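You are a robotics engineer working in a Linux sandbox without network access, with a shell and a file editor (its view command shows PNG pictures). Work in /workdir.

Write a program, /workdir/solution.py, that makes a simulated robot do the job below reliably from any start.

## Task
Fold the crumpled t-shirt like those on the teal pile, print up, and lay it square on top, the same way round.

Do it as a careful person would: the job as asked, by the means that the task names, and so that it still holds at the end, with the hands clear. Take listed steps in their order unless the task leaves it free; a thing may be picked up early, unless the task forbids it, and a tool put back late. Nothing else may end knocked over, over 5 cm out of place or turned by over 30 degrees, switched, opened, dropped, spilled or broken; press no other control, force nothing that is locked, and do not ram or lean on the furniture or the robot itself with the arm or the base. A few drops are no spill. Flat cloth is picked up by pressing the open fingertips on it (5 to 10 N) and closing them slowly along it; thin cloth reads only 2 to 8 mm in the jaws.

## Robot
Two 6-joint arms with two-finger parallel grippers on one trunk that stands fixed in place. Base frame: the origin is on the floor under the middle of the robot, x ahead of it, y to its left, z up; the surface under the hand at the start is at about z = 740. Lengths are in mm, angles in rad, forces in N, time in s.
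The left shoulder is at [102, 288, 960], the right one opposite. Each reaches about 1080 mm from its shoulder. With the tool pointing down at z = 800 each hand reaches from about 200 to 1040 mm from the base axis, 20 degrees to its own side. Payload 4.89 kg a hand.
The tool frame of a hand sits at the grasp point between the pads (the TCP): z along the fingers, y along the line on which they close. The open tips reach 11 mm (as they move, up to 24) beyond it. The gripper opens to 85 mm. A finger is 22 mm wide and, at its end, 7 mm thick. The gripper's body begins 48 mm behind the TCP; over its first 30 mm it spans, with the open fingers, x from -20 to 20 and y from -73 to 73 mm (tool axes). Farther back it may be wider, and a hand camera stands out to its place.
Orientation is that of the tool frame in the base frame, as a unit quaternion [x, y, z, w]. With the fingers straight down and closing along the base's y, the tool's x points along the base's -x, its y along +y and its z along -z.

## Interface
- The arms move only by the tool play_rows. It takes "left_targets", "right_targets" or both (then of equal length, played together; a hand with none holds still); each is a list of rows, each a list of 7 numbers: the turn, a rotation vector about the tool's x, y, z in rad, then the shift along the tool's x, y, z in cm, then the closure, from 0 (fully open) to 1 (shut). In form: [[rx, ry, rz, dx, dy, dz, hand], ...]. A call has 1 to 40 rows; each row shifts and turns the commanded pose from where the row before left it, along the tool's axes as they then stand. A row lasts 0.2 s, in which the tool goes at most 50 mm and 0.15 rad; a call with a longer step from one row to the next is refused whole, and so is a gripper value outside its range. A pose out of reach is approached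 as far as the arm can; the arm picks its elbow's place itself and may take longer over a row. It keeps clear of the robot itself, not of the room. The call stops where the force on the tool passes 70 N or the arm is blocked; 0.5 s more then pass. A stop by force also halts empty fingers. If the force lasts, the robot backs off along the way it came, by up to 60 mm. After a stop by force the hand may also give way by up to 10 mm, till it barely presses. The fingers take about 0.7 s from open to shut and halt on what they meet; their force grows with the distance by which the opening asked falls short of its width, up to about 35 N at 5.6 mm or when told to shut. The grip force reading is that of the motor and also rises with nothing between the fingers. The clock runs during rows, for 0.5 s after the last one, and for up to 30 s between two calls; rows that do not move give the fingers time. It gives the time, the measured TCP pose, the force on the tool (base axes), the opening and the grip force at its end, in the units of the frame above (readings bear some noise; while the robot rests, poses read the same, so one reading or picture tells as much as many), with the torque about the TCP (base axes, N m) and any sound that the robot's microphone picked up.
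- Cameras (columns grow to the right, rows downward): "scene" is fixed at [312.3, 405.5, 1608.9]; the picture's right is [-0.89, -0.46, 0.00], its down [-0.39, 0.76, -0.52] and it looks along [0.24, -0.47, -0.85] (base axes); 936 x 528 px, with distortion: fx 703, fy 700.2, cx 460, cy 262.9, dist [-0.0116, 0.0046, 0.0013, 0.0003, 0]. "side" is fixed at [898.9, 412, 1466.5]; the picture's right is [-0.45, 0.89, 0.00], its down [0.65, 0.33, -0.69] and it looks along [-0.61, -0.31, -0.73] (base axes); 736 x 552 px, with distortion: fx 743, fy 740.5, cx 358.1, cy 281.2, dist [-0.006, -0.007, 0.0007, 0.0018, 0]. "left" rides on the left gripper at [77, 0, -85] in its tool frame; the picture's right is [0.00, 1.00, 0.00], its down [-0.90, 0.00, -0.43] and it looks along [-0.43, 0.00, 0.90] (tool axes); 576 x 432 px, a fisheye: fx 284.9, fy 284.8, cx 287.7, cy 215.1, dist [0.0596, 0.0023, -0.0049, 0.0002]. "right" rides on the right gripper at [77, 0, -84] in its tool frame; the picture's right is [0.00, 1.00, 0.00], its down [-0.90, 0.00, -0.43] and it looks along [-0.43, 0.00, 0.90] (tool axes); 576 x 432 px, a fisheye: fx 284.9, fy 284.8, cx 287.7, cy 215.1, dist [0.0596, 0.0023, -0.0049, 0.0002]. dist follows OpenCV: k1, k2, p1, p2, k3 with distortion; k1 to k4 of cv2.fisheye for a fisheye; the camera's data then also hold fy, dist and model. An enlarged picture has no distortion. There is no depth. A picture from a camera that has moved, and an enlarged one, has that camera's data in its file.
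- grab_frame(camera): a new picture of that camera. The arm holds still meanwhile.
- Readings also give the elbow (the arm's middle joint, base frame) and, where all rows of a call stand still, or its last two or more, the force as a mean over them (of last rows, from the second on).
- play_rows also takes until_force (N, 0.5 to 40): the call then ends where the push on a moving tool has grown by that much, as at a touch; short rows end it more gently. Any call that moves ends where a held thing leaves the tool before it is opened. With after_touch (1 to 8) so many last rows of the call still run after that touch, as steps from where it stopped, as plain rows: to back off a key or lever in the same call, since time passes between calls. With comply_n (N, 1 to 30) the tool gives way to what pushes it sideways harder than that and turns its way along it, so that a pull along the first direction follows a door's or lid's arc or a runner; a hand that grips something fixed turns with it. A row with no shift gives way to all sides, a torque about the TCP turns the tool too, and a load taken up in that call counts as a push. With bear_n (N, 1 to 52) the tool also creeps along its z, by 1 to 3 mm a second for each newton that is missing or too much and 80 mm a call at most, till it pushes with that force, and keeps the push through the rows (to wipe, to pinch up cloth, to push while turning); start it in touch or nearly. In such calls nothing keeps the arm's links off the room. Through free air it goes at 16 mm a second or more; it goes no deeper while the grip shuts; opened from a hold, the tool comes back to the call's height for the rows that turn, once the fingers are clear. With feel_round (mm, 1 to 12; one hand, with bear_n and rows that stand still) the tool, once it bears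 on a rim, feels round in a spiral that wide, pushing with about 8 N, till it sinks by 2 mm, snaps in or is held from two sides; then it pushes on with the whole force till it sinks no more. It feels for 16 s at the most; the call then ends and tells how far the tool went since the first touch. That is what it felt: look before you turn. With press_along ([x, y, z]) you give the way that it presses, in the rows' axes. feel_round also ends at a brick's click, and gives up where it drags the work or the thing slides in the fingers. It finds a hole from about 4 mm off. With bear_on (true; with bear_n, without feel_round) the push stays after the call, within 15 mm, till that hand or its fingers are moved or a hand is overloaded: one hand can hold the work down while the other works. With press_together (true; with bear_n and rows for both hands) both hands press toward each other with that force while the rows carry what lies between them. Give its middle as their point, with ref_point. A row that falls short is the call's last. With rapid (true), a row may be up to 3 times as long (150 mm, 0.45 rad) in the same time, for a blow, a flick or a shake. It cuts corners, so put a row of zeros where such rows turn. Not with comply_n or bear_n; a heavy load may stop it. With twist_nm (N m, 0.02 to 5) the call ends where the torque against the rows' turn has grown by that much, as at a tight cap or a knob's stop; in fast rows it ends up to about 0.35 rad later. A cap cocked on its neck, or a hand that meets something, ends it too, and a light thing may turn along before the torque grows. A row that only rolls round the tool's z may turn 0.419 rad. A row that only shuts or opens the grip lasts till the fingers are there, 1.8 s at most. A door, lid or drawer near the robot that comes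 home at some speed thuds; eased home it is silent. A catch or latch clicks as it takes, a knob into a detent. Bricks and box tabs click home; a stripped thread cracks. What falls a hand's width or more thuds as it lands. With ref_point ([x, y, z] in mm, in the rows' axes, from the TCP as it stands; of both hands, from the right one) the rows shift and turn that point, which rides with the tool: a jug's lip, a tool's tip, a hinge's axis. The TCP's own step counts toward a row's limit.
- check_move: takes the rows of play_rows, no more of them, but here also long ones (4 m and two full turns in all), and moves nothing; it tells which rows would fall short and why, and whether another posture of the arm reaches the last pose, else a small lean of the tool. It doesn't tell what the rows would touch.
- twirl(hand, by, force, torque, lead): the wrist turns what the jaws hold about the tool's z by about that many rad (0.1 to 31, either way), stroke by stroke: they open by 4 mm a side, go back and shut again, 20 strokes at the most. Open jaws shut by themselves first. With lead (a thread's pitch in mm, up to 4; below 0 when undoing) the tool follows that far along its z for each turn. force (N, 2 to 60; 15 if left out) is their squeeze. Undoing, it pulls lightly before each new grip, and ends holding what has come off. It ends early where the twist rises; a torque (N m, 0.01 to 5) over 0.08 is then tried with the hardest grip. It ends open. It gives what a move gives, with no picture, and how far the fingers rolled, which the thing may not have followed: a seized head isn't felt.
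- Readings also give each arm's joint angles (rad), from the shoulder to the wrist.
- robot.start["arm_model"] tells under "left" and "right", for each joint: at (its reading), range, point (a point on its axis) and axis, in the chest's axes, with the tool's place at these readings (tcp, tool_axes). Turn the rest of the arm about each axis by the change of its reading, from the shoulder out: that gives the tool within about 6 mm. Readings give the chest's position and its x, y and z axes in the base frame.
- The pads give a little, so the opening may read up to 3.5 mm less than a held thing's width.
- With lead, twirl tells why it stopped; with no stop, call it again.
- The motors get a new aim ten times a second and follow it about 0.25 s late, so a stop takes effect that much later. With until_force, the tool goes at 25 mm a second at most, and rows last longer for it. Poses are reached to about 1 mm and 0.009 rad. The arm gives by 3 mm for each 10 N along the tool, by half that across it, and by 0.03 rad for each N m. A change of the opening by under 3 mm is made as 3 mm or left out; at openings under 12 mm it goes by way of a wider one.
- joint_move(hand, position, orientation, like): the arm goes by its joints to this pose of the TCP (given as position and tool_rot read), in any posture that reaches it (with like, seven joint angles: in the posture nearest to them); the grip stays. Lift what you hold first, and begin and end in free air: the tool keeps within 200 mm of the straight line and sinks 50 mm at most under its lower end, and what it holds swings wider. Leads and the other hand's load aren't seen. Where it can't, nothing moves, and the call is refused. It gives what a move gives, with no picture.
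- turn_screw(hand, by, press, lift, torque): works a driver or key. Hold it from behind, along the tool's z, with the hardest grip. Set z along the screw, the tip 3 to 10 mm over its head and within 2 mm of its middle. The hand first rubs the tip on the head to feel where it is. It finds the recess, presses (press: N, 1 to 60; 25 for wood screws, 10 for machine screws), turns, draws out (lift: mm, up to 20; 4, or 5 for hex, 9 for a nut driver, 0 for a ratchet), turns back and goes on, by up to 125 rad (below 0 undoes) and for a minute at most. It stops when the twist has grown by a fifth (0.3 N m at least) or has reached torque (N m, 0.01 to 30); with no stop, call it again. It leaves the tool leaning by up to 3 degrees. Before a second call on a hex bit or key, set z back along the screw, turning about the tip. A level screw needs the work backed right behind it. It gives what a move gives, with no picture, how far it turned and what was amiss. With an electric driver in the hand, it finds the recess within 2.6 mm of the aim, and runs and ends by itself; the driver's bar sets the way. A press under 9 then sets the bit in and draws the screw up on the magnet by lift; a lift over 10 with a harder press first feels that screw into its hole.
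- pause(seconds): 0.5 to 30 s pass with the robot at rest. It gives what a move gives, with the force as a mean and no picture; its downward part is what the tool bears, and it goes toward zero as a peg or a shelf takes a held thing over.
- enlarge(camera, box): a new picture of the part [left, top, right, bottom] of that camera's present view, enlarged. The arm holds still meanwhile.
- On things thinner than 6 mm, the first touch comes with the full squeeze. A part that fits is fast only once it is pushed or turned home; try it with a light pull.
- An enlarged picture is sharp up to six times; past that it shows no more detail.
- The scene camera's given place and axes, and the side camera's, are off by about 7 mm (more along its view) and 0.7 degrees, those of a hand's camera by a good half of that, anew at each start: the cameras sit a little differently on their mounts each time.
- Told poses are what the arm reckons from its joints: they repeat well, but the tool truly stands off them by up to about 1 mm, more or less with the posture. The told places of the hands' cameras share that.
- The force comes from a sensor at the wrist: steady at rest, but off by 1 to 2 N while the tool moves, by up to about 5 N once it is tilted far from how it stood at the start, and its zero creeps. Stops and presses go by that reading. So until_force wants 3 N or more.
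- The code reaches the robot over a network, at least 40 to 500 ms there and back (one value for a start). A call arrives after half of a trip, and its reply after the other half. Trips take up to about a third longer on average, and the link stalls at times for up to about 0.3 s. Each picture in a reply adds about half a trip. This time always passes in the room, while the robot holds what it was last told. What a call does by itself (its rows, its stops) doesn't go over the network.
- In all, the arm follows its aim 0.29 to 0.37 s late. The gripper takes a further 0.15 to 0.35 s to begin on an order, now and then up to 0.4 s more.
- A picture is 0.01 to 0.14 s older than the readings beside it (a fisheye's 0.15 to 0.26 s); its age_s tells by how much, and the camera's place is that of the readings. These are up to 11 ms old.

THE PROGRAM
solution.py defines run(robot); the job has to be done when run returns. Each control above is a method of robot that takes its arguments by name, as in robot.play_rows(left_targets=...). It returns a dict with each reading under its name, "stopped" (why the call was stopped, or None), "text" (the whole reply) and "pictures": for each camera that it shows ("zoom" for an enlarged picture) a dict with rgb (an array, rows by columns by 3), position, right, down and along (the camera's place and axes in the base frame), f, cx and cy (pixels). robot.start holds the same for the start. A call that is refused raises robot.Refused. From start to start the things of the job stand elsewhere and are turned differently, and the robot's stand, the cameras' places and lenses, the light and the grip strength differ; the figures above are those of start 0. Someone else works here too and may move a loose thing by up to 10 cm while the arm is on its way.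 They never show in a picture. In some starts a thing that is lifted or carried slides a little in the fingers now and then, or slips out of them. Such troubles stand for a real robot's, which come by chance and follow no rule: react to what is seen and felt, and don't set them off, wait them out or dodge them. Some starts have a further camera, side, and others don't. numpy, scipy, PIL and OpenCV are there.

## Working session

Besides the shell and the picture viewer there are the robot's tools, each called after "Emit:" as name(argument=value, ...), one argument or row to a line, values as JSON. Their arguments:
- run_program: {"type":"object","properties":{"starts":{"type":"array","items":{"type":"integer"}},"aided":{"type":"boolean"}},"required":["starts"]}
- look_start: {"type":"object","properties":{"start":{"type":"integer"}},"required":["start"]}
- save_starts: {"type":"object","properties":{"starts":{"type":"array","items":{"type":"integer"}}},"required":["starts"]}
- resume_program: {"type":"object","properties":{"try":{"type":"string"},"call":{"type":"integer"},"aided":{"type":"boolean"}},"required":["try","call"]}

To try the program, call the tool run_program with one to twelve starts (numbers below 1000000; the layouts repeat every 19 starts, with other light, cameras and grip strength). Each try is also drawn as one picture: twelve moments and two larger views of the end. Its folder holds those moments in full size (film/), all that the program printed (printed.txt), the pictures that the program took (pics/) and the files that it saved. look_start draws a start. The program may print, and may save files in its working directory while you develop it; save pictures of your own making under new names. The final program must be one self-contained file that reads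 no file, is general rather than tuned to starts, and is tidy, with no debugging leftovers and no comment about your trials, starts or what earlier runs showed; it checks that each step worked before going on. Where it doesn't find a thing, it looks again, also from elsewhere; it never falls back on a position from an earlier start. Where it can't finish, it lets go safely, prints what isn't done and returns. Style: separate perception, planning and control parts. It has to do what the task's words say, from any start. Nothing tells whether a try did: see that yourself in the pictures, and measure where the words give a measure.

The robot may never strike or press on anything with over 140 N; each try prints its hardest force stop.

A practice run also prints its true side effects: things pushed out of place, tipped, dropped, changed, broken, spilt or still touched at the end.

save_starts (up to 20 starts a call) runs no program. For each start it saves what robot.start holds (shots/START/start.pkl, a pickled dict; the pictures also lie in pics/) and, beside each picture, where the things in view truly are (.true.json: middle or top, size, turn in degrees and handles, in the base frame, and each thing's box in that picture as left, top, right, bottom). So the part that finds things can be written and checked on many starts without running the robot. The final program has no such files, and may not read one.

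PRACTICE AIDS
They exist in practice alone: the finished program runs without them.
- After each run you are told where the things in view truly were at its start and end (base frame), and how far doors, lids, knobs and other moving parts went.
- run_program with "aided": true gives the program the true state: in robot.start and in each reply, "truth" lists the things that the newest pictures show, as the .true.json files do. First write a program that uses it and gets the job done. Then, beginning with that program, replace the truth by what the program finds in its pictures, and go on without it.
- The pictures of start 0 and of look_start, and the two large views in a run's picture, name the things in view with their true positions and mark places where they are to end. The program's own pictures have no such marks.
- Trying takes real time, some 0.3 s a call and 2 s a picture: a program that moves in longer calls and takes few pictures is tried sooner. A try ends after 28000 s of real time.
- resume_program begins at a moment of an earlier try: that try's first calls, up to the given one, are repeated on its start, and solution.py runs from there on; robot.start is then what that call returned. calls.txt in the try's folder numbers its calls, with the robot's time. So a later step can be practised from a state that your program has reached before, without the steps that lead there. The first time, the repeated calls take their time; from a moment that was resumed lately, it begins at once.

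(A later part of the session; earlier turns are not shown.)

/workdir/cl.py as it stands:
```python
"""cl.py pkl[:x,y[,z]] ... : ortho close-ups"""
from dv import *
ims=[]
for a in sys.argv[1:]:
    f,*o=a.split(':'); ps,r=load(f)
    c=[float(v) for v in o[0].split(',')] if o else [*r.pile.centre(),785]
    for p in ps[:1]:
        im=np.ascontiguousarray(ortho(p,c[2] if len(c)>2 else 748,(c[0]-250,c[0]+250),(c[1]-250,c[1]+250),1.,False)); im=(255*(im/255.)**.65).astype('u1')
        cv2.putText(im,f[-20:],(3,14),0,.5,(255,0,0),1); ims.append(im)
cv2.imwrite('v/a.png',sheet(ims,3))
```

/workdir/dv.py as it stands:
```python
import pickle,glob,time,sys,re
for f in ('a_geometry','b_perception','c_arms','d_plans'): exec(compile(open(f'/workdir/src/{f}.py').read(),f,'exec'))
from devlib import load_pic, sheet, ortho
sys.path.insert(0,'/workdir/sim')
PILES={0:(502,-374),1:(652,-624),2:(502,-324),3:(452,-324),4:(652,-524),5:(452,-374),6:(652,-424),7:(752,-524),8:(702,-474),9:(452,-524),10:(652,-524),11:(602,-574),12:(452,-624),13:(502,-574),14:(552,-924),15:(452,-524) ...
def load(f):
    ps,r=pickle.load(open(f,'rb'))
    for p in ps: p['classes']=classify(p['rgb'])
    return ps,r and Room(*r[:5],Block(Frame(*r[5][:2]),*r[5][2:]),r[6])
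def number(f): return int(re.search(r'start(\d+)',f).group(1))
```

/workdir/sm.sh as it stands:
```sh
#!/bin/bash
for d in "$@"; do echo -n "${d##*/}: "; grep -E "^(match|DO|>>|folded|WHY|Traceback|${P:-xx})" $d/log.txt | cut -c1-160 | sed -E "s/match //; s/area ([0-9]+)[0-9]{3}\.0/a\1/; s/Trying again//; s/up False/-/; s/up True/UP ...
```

```bash
cd /workdir; export OMP_NUM_THREADS=1; P="pile" W=1800 ./sm.sh runs/020_start{4,12,0}; grep -B7 -A3 -m1 "passed its limit" runs/020_start4/log.txt | cut -c1-250;  grep -B9 -A2 -m1 "passed its limit" runs/020_start12/log.txt | cut -c1-250
```

```text
020_start4: 263 - a42 [hc, ];draw_out;620 - a128 [sc, ];open_out;951 - a266 [sc, hc];open_out;1445 UP a274 [shc, hc];fold_sides;folded [544. 308.] -178.6 w 269 l 671 off -11 jut 7 box 0.93;pile [ 644. -524.] 91.0 moved [ 1. -1.] box [-137. -1.] [145. 353.];slide;pile [ 638. -307.] 93.2 moved [-4. 6.] box [-155. 7.] [132. 361.];turn;pile [ 548. -229.] -178.0 moved [11. 2.] box [-132. -148.] [152. 355.];roll;pile [ 556. -214.] -178.5 moved [-10. -14.] box [-173. -22.] [153. 359.];slide;turn;slide;>> : a move was stopped: stopped in row 11 (left hand): the force on the tool passed its limit at 70 N (the readings are from after the stop); the c;folded [ 609. -426.] 82.9 w 243 l 398 off 24 jut 27 box 0.78;628 UP a93 [, ];draw_out;WHY draw_out {arms would meet: 30};>> : the hands cannot get there.;561 UP a94 [s, ];draw_out;>> : the right hand has no cloth.;draw_out;>> : the right hand has no cloth.;folded [ 600. -415.] 82.2 w 214 l 360 off 16 jut 30 box 0.76;641 UP a79 [, ];>> : the left hand has no cloth.;folded [ 586. -433.] 79.8 w 249 l 354 off 18 jut 33 box 0.72;626 UP a86 [, ];>> : the left hand has no cloth.;>> Not done: the shirt is not folded on the pile.;

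020_start12: 211 - a40 [hc, ];draw_out;1529 UP a223 [sc, s];open_out;822 - a251 [shc, hc];open_out;1684 UP a289 [shc, hc];fold_sides;folded [514. 218.] -179.2 w 272 l 671 off -5 jut 3 box 0.95;pile [ 447. -624.] 90.5 moved [0. 0.] box [-139. 1.] [142. 353.];slide;pile [ 445. -399.] 91.8 moved [-8. 2.] box [-153. 3.] [129. 356.];turn;pile [ 520. -319.] -178.6 moved [4. 2.] box [-138. -147.] [141. 351.];roll;pile [ 515. -315.] -176.2 moved [12. -4.] box [-154. -21.] [161. 372.];slide;>> : a move was stopped: stopped in row 9 (right hand): the force on the tool passed its limit at 70 N (the readings are from after the stop); the c;359 - a28 [hc, ];draw_out;WHY draw_out {right hand cannot reach that far: 5};>> : a move was stopped: stopped in row 4 (right hand): the held thing left the tool; the commanded pose is now the measured one.;376 - a36 [s, ];draw_out;WHY draw_out {right hand cannot reach that far: 5};>> : a move was stopped: stopped in row 4 (right hand): the held thing left the tool; the commanded pose is now the measured one.;386 - a40 [, hc];draw_out;WHY draw_out {right hand cannot reach that far: 5};>> : a move was stopped: stopped in row 4 (right hand): the held thing left the tool; the commanded pose is now the measured one.;385 - a39 [hc, ];>> : the right hand has no cloth.;>> Not done: the shirt is not folded on the pile.;

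020_start0: 238 - a42 [hc, ];draw_out;1609 UP a228 [sc, s];open_out;674 - a255 [shc, hc];open_out;1583 UP a281 [shc, hc];fold_sides;folded [513. 345.] 179.9 w 269 l 655 off -12 jut 9 box 0.94;pile [ 490. -384.] 90.6 moved [-1. 0.] box [-139. 2.] [141. 352.];slide;pile [ 485. -272.] 92.0 moved [-17. 5.] box [-162. 8.] [118. 356.];turn;pile [ 498. -180.] 179.2 moved [11. -1.] box [-124. -146.] [149. 349.];roll;pile [ 516. -145.] 178.5 moved [-19. -36.] box [-155. -25.] [145. 369.];slide;turn;slide;pile [ 492. -388.] 84.2 moved [-24. -1.] box [-148. 9.] [203. 410.];

#110 turn_pile/clamp n19 real 1051 clk 212.3 stopped in row 14 (right hand): the force on the tool changed by as mu l[391, -70, 758] F[-2.2, 1.0, 0.6] gap 85.2 gf 0.1 r[702, -60, 759] F[1.2, -0.7, -0.2] gap 85.2 gf 0.0
#111 stack/turn_pile n19 real 1101 clk 216.8  l[698, 35, 758] F[0.1, 12.5, -1.0] gap 85.2 gf 0.0 r[701, -275, 759] F[-1.0, -11.6, 0.1] gap 85.2 gf 0.1
#112 stack/turn_pile n3 real 1119 clk 218.2  l[696, 60, 849] F[-0.5, 0.8, -0.8] gap 85.2 gf 0.1 r[703, -298, 848] F[-1.3, -0.6, -0.4] gap 85.2 gf 0.0
DO slide_pile
#113 stack/slide_pile n4 real 1123 clk 219.7  l[640, 67, 890] F[-0.1, 0.9, -1.3] gap 85.2 gf 0.0 r[560, -448, 1000] F[-0.2, -0.6, -1.5] gap 85.2 gf 0.2
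#114 slide_pile/lower n2 real 1125 clk 220.9  l[642, 65, 820] F[-0.9, 1.3, -0.5] gap 85.2 gf 0.1
#115 slide_pile/lower n6 real 1129 clk 224.0  l[641, 66, 759] F[-0.5, 1.7, -0.6] gap 85.2 gf 0.1
#116 stack/slide_pile n20 real 1166 clk 226.7 stopped in row 11 (left hand): the force on the tool passed its limit  l[643, -193, 768] F[0.9, 4.2, 1.7] gap 85.6 gf 0.1
     ['stops so far: 1, the hardest at 70 N']
>> Trying again: a move was stopped: stopped in row 11 (left hand): the force on the tool passed its limit at 70 N (the readings are from after the stop); the commanded pose is now the measured one.
#117 recover n2 real 1190 clk 229.9  l[642, -193, 781] F[-9.4, 8.1, 25.6] gap 0.0 gf 14.9 r[559, -448, 1000] F[-0.1, -0.4, -0.5] gap 0.0 gf 18.6
#101 pile_pictures/travel n8 real 1050 clk 217.9  l[483, 501, 1321] F[-0.4, 0.1, -0.1] gap 85.2 gf 0.1 r[525, -100, 1177] F[-0.1, 0.1, 0.9] gap 85.2 gf 0.1
#102 pictures ['right']
#103 pile_pictures/travel n2 real 1054 clk 219.3  l[482, 500, 1319] F[-0.2, -0.3, -0.8] gap 85.2 gf 0.1 r[525, -339, 1177] F[0.0, 0.5, 1.0] gap 85.2 gf 0.2
#104 pictures ['right']
pile [ 515. -315.] -176.2 moved [12. -4.] box [-154.  -21.] [161. 372.]
DO slide_pile
#105 stack/slide_pile n4 real 1056 clk 221.2  r[524, -551, 892] F[-0.9, 0.5, 3.2] gap 85.2 gf 0.1
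#106 slide_pile/lower n2 real 1057 clk 222.4  r[526, -548, 820] F[-0.7, 1.3, 2.8] gap 85.2 gf 0.1
#107 slide_pile/lower n6 real 1059 clk 225.5  r[525, -549, 759] F[-0.5, 1.2, 2.7] gap 84.8 gf 0.1
#108 stack/slide_pile n13 real 1075 clk 227.8 stopped in row 9 (right hand): the force on the tool passed its limit  r[526, -363, 769] F[-1.8, -0.6, 6.9] gap 87.1 gf 1.6
     ['stops so far: 1, the hardest at 70 N']
>> Trying again: a move was stopped: stopped in row 9 (right hand): the force on the tool passed its limit at 70 N (the readings are from after the stop); the commanded pose is now the measured one.
```

```bash
cd /workdir; export OMP_NUM_THREADS=1; for s in 4 12 0; do grep -A14 "DO roll" runs/020_start$s/log.txt | grep -v "^   " | cut -c1-200 | head -14; done; ls runs/020_start0/*.pkl | tr '\n' ' ' | sed 's,runs/020_start0/,,g'
```

```text
DO roll
#91 roll/pinch n7 real 845 clk 174.0  l[418, 276, 793] F[0.1, 0.3, 0.4] gap 48.4 gf 0.0 r[664, 279, 789] F[-0.4, -0.9, -0.9] gap 48.0 gf 0.1
#92 roll/pinch n2 real 849 clk 175.1  l[419, 275, 769] F[-0.3, 0.3, 0.6] gap 48.4 gf 0.0 r[664, 280, 769] F[-1.2, -0.8, 1.0] gap 48.4 gf 0.2
#93 roll/pinch n3 real 878 clk 178.7  l[421, 274, 768] F[0.8, 0.8, 7.2] gap 4.4 gf 15.9 r[665, 281, 769] F[-1.3, 0.2, 8.2] gap 4.4 gf 15.7
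#94 stack/roll n2 real 893 clk 180.5  l[420, 274, 790] F[-0.1, 0.7, -0.4] gap 4.4 gf 15.2 r[664, 281, 789] F[-0.6, -0.2, -0.6] gap 3.6 gf 25.1
#95 roll/stretch n1 real 901 clk 181.4  l[415, 274, 790] F[0.6, 0.6, -0.1] gap 4.4 gf 15.8 r[670, 280, 789] F[-1.6, -0.2, -1.3] gap 3.6 gf 24.2
#96 stack/roll n18 real 938 clk 186.1  l[422, -382, 814] F[0.3, 3.3, 3.4] gap 4.4 gf 15.7 r[679, -375, 816] F[-1.3, 3.3, 2.5] gap 3.6 gf 24.9
#97 stack/roll n1 real 960 clk 188.5  l[421, -382, 816] F[-0.1, 0.6, -0.2] gap 30.4 gf 0.0 r[679, -376, 816] F[-0.8, 0.5, 0.4] gap 29.6 gf 0.0
#98 stack/roll n4 real 975 clk 190.1  l[424, -421, 881] F[0.2, 0.7, -0.1] gap 30.4 gf 0.1 r[681, -416, 885] F[-0.3, 0.7, -0.6] gap 29.6 gf 0.0
#99 pile_pictures/travel n8 real 978 clk 192.6  l[485, 501, 1315] F[-0.3, 0.3, 0.2] gap 85.2 gf 0.1 r[555, -167, 1176] F[-0.2, 0.9, -0.3] gap 85.2 gf 0.2
#100 pictures ['right']
#101 pile_pictures/travel n2 real 982 clk 193.8  l[482, 501, 1320] F[-0.8, 0.1, -0.3] gap 85.2 gf 0.2 r[553, -409, 1176] F[-0.7, 0.3, 0.6] gap 85.2 gf 0.0
#102 pictures ['right']
pile [ 556. -214.] -178.5 moved [-10. -14.] box [-173.  -22.] [153. 359.]
DO roll
#92 roll/pinch n6 real 825 clk 191.0  l[395, 186, 790] F[-0.1, 0.1, -1.0] gap 48.0 gf 0.1 r[639, 188, 794] F[-0.3, 0.4, 0.8] gap 48.0 gf 0.1
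#93 roll/pinch n2 real 834 clk 193.0  l[392, 187, 767] F[0.0, -1.3, 1.2] gap 48.0 gf 0.3 r[637, 190, 768] F[-0.5, 0.0, 2.5] gap 48.4 gf 0.1
#94 roll/pinch n3 real 893 clk 200.4  l[393, 187, 768] F[2.0, -0.9, 7.3] gap 7.2 gf 16.2 r[637, 190, 769] F[-0.3, 1.2, 6.7] gap 8.4 gf 4.7
#95 pinch/tighten n2 real 916 clk 203.2  r[637, 190, 770] F[-0.3, 0.6, 2.7] gap 6.0 gf 23.0
#96 stack/roll n2 real 927 clk 204.4  l[393, 187, 790] F[-0.2, -0.2, -1.3] gap 6.8 gf 15.6 r[636, 190, 790] F[-0.6, 0.3, 0.2] gap 6.0 gf 23.0
#97 roll/stretch n1 real 934 clk 205.4  l[387, 187, 790] F[0.5, -0.7, -0.2] gap 6.8 gf 15.6 r[642, 190, 790] F[-0.6, 0.4, 0.7] gap 6.0 gf 22.8
#98 stack/roll n18 real 988 clk 210.2  l[395, -467, 814] F[-1.1, 5.2, 11.5] gap 7.2 gf 16.8 r[650, -468, 813] F[-0.1, 5.6, 11.4] gap 6.5 gf 23.3
#99 stack/roll n1 real 1026 clk 212.7  l[394, -467, 815] F[-1.0, -0.7, 3.1] gap 30.0 gf 0.1 r[650, -469, 815] F[-0.8, -0.2, 1.6] gap 30.0 gf 0.1
#100 stack/roll n4 real 1046 clk 214.3  l[397, -506, 878] F[-1.5, -0.5, 0.3] gap 30.0 gf 0.0 r[652, -508, 881] F[-0.3, -0.3, 0.3] gap 30.0 gf 0.0
#101 pile_pictures/travel n8 real 1050 clk 217.9  l[483, 501, 1321] F[-0.4, 0.1, -0.1] gap 85.2 gf 0.1 r[525, -100, 1177] F[-0.1, 0.1, 0.9] gap 85.2 gf 0.1
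#102 pictures ['right']
#103 pile_pictures/travel n2 real 1054 clk 219.3  l[482, 500, 1319] F[-0.2, -0.3, -0.8] gap 85.2 gf 0.1 r[525, -339, 1177] F[0.0, 0.5, 1.0] gap 85.2 gf 0.2
#104 pictures ['right']
DO roll
#91 roll/pinch n7 real 948 clk 191.9  l[639, 307, 793] F[0.3, -0.3, -0.2] gap 48.1 gf 0.1 r[387, 303, 789] F[0.7, 0.7, -0.2] gap 48.1 gf 0.1
#92 roll/pinch n2 real 953 clk 193.1  l[638, 306, 770] F[0.8, -0.7, 0.3] gap 48.1 gf 0.1 r[390, 306, 768] F[0.4, 0.2, 0.7] gap 48.1 gf 0.0
#93 roll/pinch n3 real 995 clk 196.4  l[638, 306, 770] F[0.8, 1.2, 7.4] gap 6.5 gf 26.3 r[391, 307, 768] F[0.9, 2.1, 6.8] gap 4.8 gf 34.8
#94 stack/roll n2 real 1028 clk 197.5  l[638, 307, 792] F[-0.1, -0.5, -0.9] gap 6.5 gf 25.6 r[390, 307, 788] F[0.6, 0.9, -0.4] gap 4.8 gf 34.3
#95 roll/stretch n1 real 1048 clk 198.4  l[642, 306, 792] F[-0.6, -0.4, -0.4] gap 6.1 gf 24.7 r[385, 306, 788] F[1.2, 0.4, -0.5] gap 4.8 gf 34.6
#96 stack/roll n18 real 1130 clk 203.1  l[622, -326, 815] F[0.7, 5.7, 9.9] gap 6.1 gf 25.1 r[374, -329, 815] F[1.2, 2.4, 3.2] gap 4.8 gf 35.3
#97 stack/roll n1 real 1177 clk 205.7  l[621, -327, 817] F[0.3, -0.5, 1.0] gap 30.0 gf 0.2 r[373, -328, 815] F[0.0, 0.2, 0.1] gap 29.6 gf 0.1
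#98 stack/roll n4 real 1194 clk 207.2  l[621, -366, 880] F[0.2, -0.7, 0.4] gap 30.0 gf 0.1 r[373, -370, 884] F[0.2, 0.6, -0.4] gap 29.6 gf 0.0
#99 pile_pictures/travel n8 real 1202 clk 210.5  l[482, 501, 1318] F[0.5, -0.3, 0.1] gap 85.1 gf 0.0 r[505, -121, 1177] F[0.3, 0.6, -0.5] gap 85.1 gf 0.1
#100 pictures ['right']
#101 pile_pictures/travel n2 real 1206 clk 212.7  l[482, 500, 1320] F[0.4, 0.1, -0.3] gap 85.1 gf 0.0 r[506, -358, 1177] F[-0.1, 0.5, -0.3] gap 85.1 gf 0.0
#102 pictures ['right']
pile [ 516. -145.] 178.5 moved [-19. -36.] box [-155.  -25.] [145. 369.]
p003.pkl p006.pkl p008.pkl p010.pkl p013.pkl p020.pkl p031.pkl p043.pkl p055.pkl p068.pkl p070.pkl p072.pkl p078.pkl p080.pkl p088.pkl p090.pkl p100.pkl p102.pkl p118.pkl p120.pkl 
```

```bash
cd /workdir; export OMP_NUM_THREADS=1; python3 cl.py runs/020_start4/p100.pkl runs/020_start12/p102.pkl runs/020_start0/p100.pkl runs/020_start4/p102.pkl runs/020_start12/p104.pkl runs/020_start0/p120.pkl
```

```text
(no output)
```

View /workdir/v/a.png

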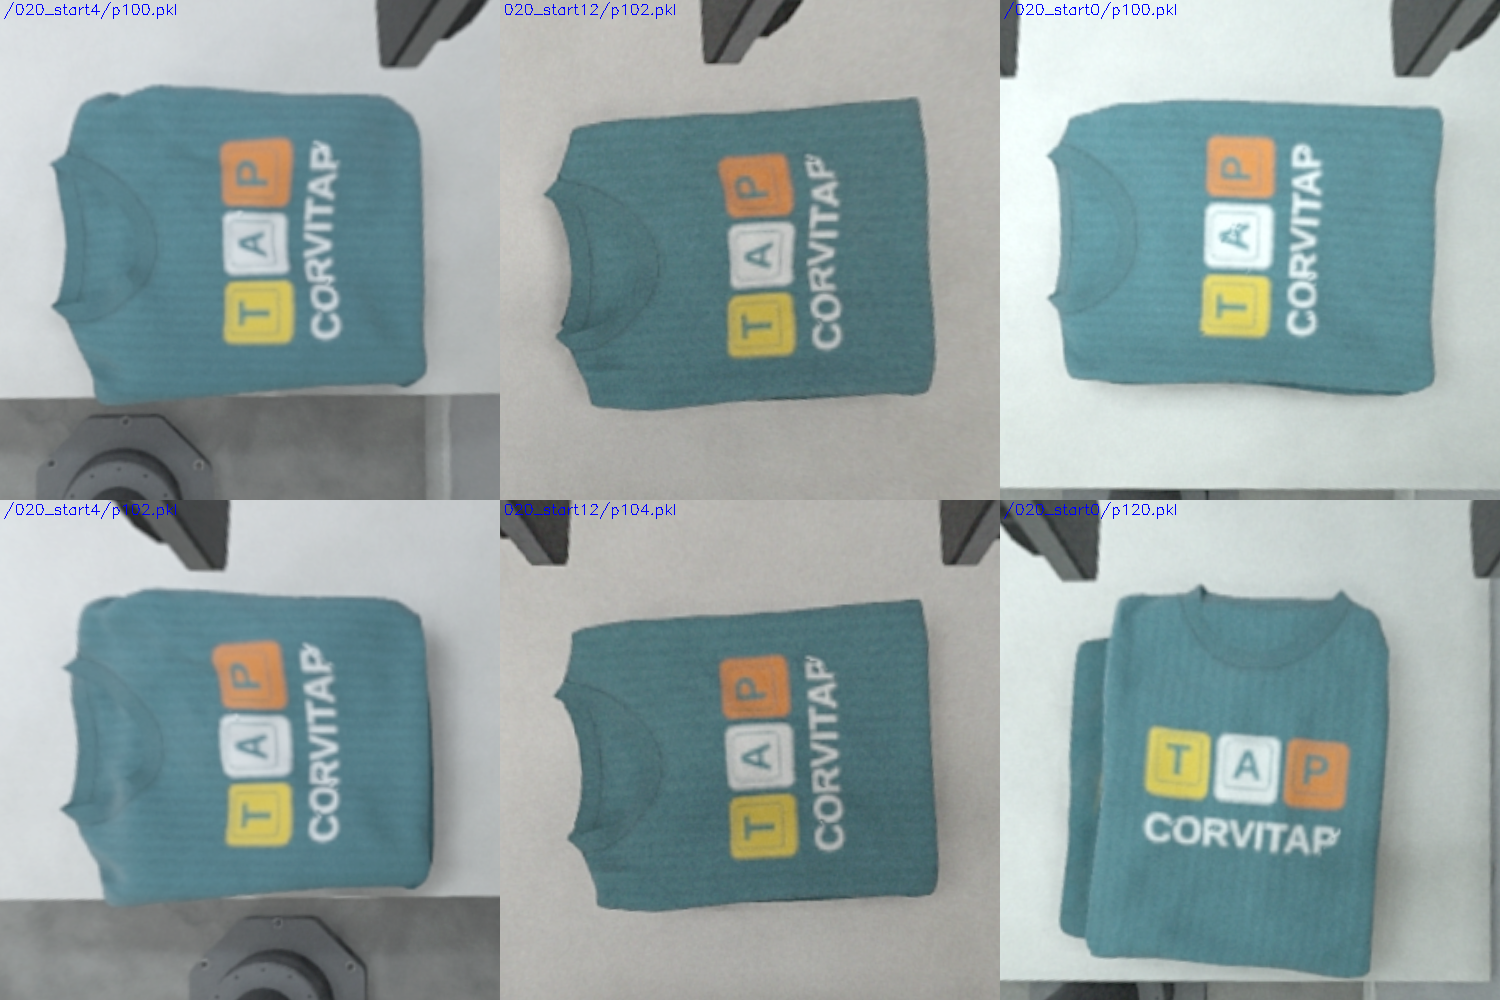

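```bash
cd /workdir; for s in 4 12 0; do grep -o "real [0-9]* clk [0-9.]*" runs/020_start$s/log.txt | tail -1; stat -c '%w %y' runs/020_start$s/log.txt; done; nproc; grep -A30 "moved \[-19. -36" runs/020_start0/log.txt | grep -v "^   " | cut -c1-200 | head -19; grep -n "call\|^9[0-9]\|^ *9[0-9]" runs/020_start12/calls.txt | head -12 | cut -c1-120
```

```text
real 3759 clk 479.2
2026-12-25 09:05:53.317505306 +0000 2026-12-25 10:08:32.742310478 +0000
real 4019 clk 492.8
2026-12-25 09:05:50.729505196 +0000 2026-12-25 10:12:49.761674712 +0000
real 1451 clk 252.8
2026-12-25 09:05:53.929505331 +0000 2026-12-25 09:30:06.637566604 +0000
2
pile [ 516. -145.] 178.5 moved [-19. -36.] box [-155.  -25.] [145. 369.]
DO slide_pile
#103 stack/slide_pile n4 real 1211 clk 215.4  r[495, -412, 889] F[0.1, 0.2, -0.5] gap 85.1 gf 0.1
#104 slide_pile/lower n2 real 1214 clk 217.4  r[494, -408, 821] F[0.2, -0.4, -0.1] gap 85.1 gf 0.0
#105 slide_pile/lower n7 real 1217 clk 220.6  r[495, -408, 760] F[0.1, 0.2, 0.1] gap 85.1 gf 0.0
#106 stack/slide_pile n9 real 1234 clk 223.1  r[496, -353, 890] F[0.0, 0.2, -0.7] gap 85.1 gf 0.1
DO turn_pile
#107 stack/turn_pile n6 real 1238 clk 225.2  l[313, -116, 887] F[1.0, 0.2, -1.2] gap 85.1 gf 0.0 r[683, -122, 887] F[0.3, 0.0, -0.6] gap 85.1 gf 0.0
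#108 turn_pile/lower n2 real 1240 clk 226.3  l[314, -118, 819] F[0.1, 0.0, -0.1] gap 85.1 gf 0.0 r[682, -123, 820] F[0.1, 0.2, -0.4] gap 85.1 gf 0.0
#109 turn_pile/lower n7 real 1244 clk 229.4  l[315, -118, 758] F[0.3, 0.2, -0.2] gap 85.1 gf 0.1 r[682, -123, 758] F[0.1, 0.7, -0.3] gap 85.1 gf 0.1
#110 turn_pile/clamp n19 real 1287 clk 232.9 stopped in row 14 (right hand): the force on the tool changed by as mu l[344, -118, 758] F[-1.1, 0.9, -0.3] gap 85.1 gf 0.0 r[653, -123, 759] F[1.2, 0.0, -
#111 stack/turn_pile n18 real 1350 clk 237.2  l[491, 34, 758] F[1.4, 13.5, -1.2] gap 85.1 gf 0.2 r[492, -275, 759] F[0.2, -14.0, -1.3] gap 85.1 gf 2.0
#112 stack/turn_pile n3 real 1369 clk 238.5  l[487, 59, 848] F[0.5, -0.1, -0.6] gap 85.1 gf 0.0 r[492, -300, 848] F[0.4, 0.5, -0.5] gap 85.1 gf 0.0
DO slide_pile
#113 stack/slide_pile n7 real 1374 clk 240.8  l[680, 210, 1000] F[0.3, -0.1, -0.1] gap 85.1 gf 0.0 r[488, 67, 890] F[0.8, 0.4, -0.1] gap 85.1 gf 0.0
#114 slide_pile/lower n2 real 1376 clk 241.9  r[489, 67, 820] F[0.6, 0.9, 0.6] gap 85.1 gf 0.0
#115 slide_pile/lower n7 real 1381 clk 245.1  r[489, 66, 760] F[1.0, 0.9, 0.2] gap 85.1 gf 0.0
#116 stack/slide_pile n15 real 1442 clk 248.8  r[487, -192, 891] F[0.5, 0.3, -0.2] gap 85.1 gf 0.1
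#117 pile_pictures/travel n5 real 1446 clk 250.7  l[480, 499, 1319] F[-0.1, 0.0, -0.1] gap 85.1 gf 0.1 r[496, -163, 1176] F[-0.2, 0.3, -0.7] gap 85.1 gf 0.1
90:90 185.2 s play_rows
91:91 185.4 s grab_frame
92:92 191.0 s play_rows
93:93 193.0 s play_rows
94:94 200.4 s play_rows
95:95 203.2 s play_rows
96:96 204.4 s play_rows
97:97 205.4 s play_rows
98:98 210.2 s play_rows
99:99 212.7 s play_rows
```

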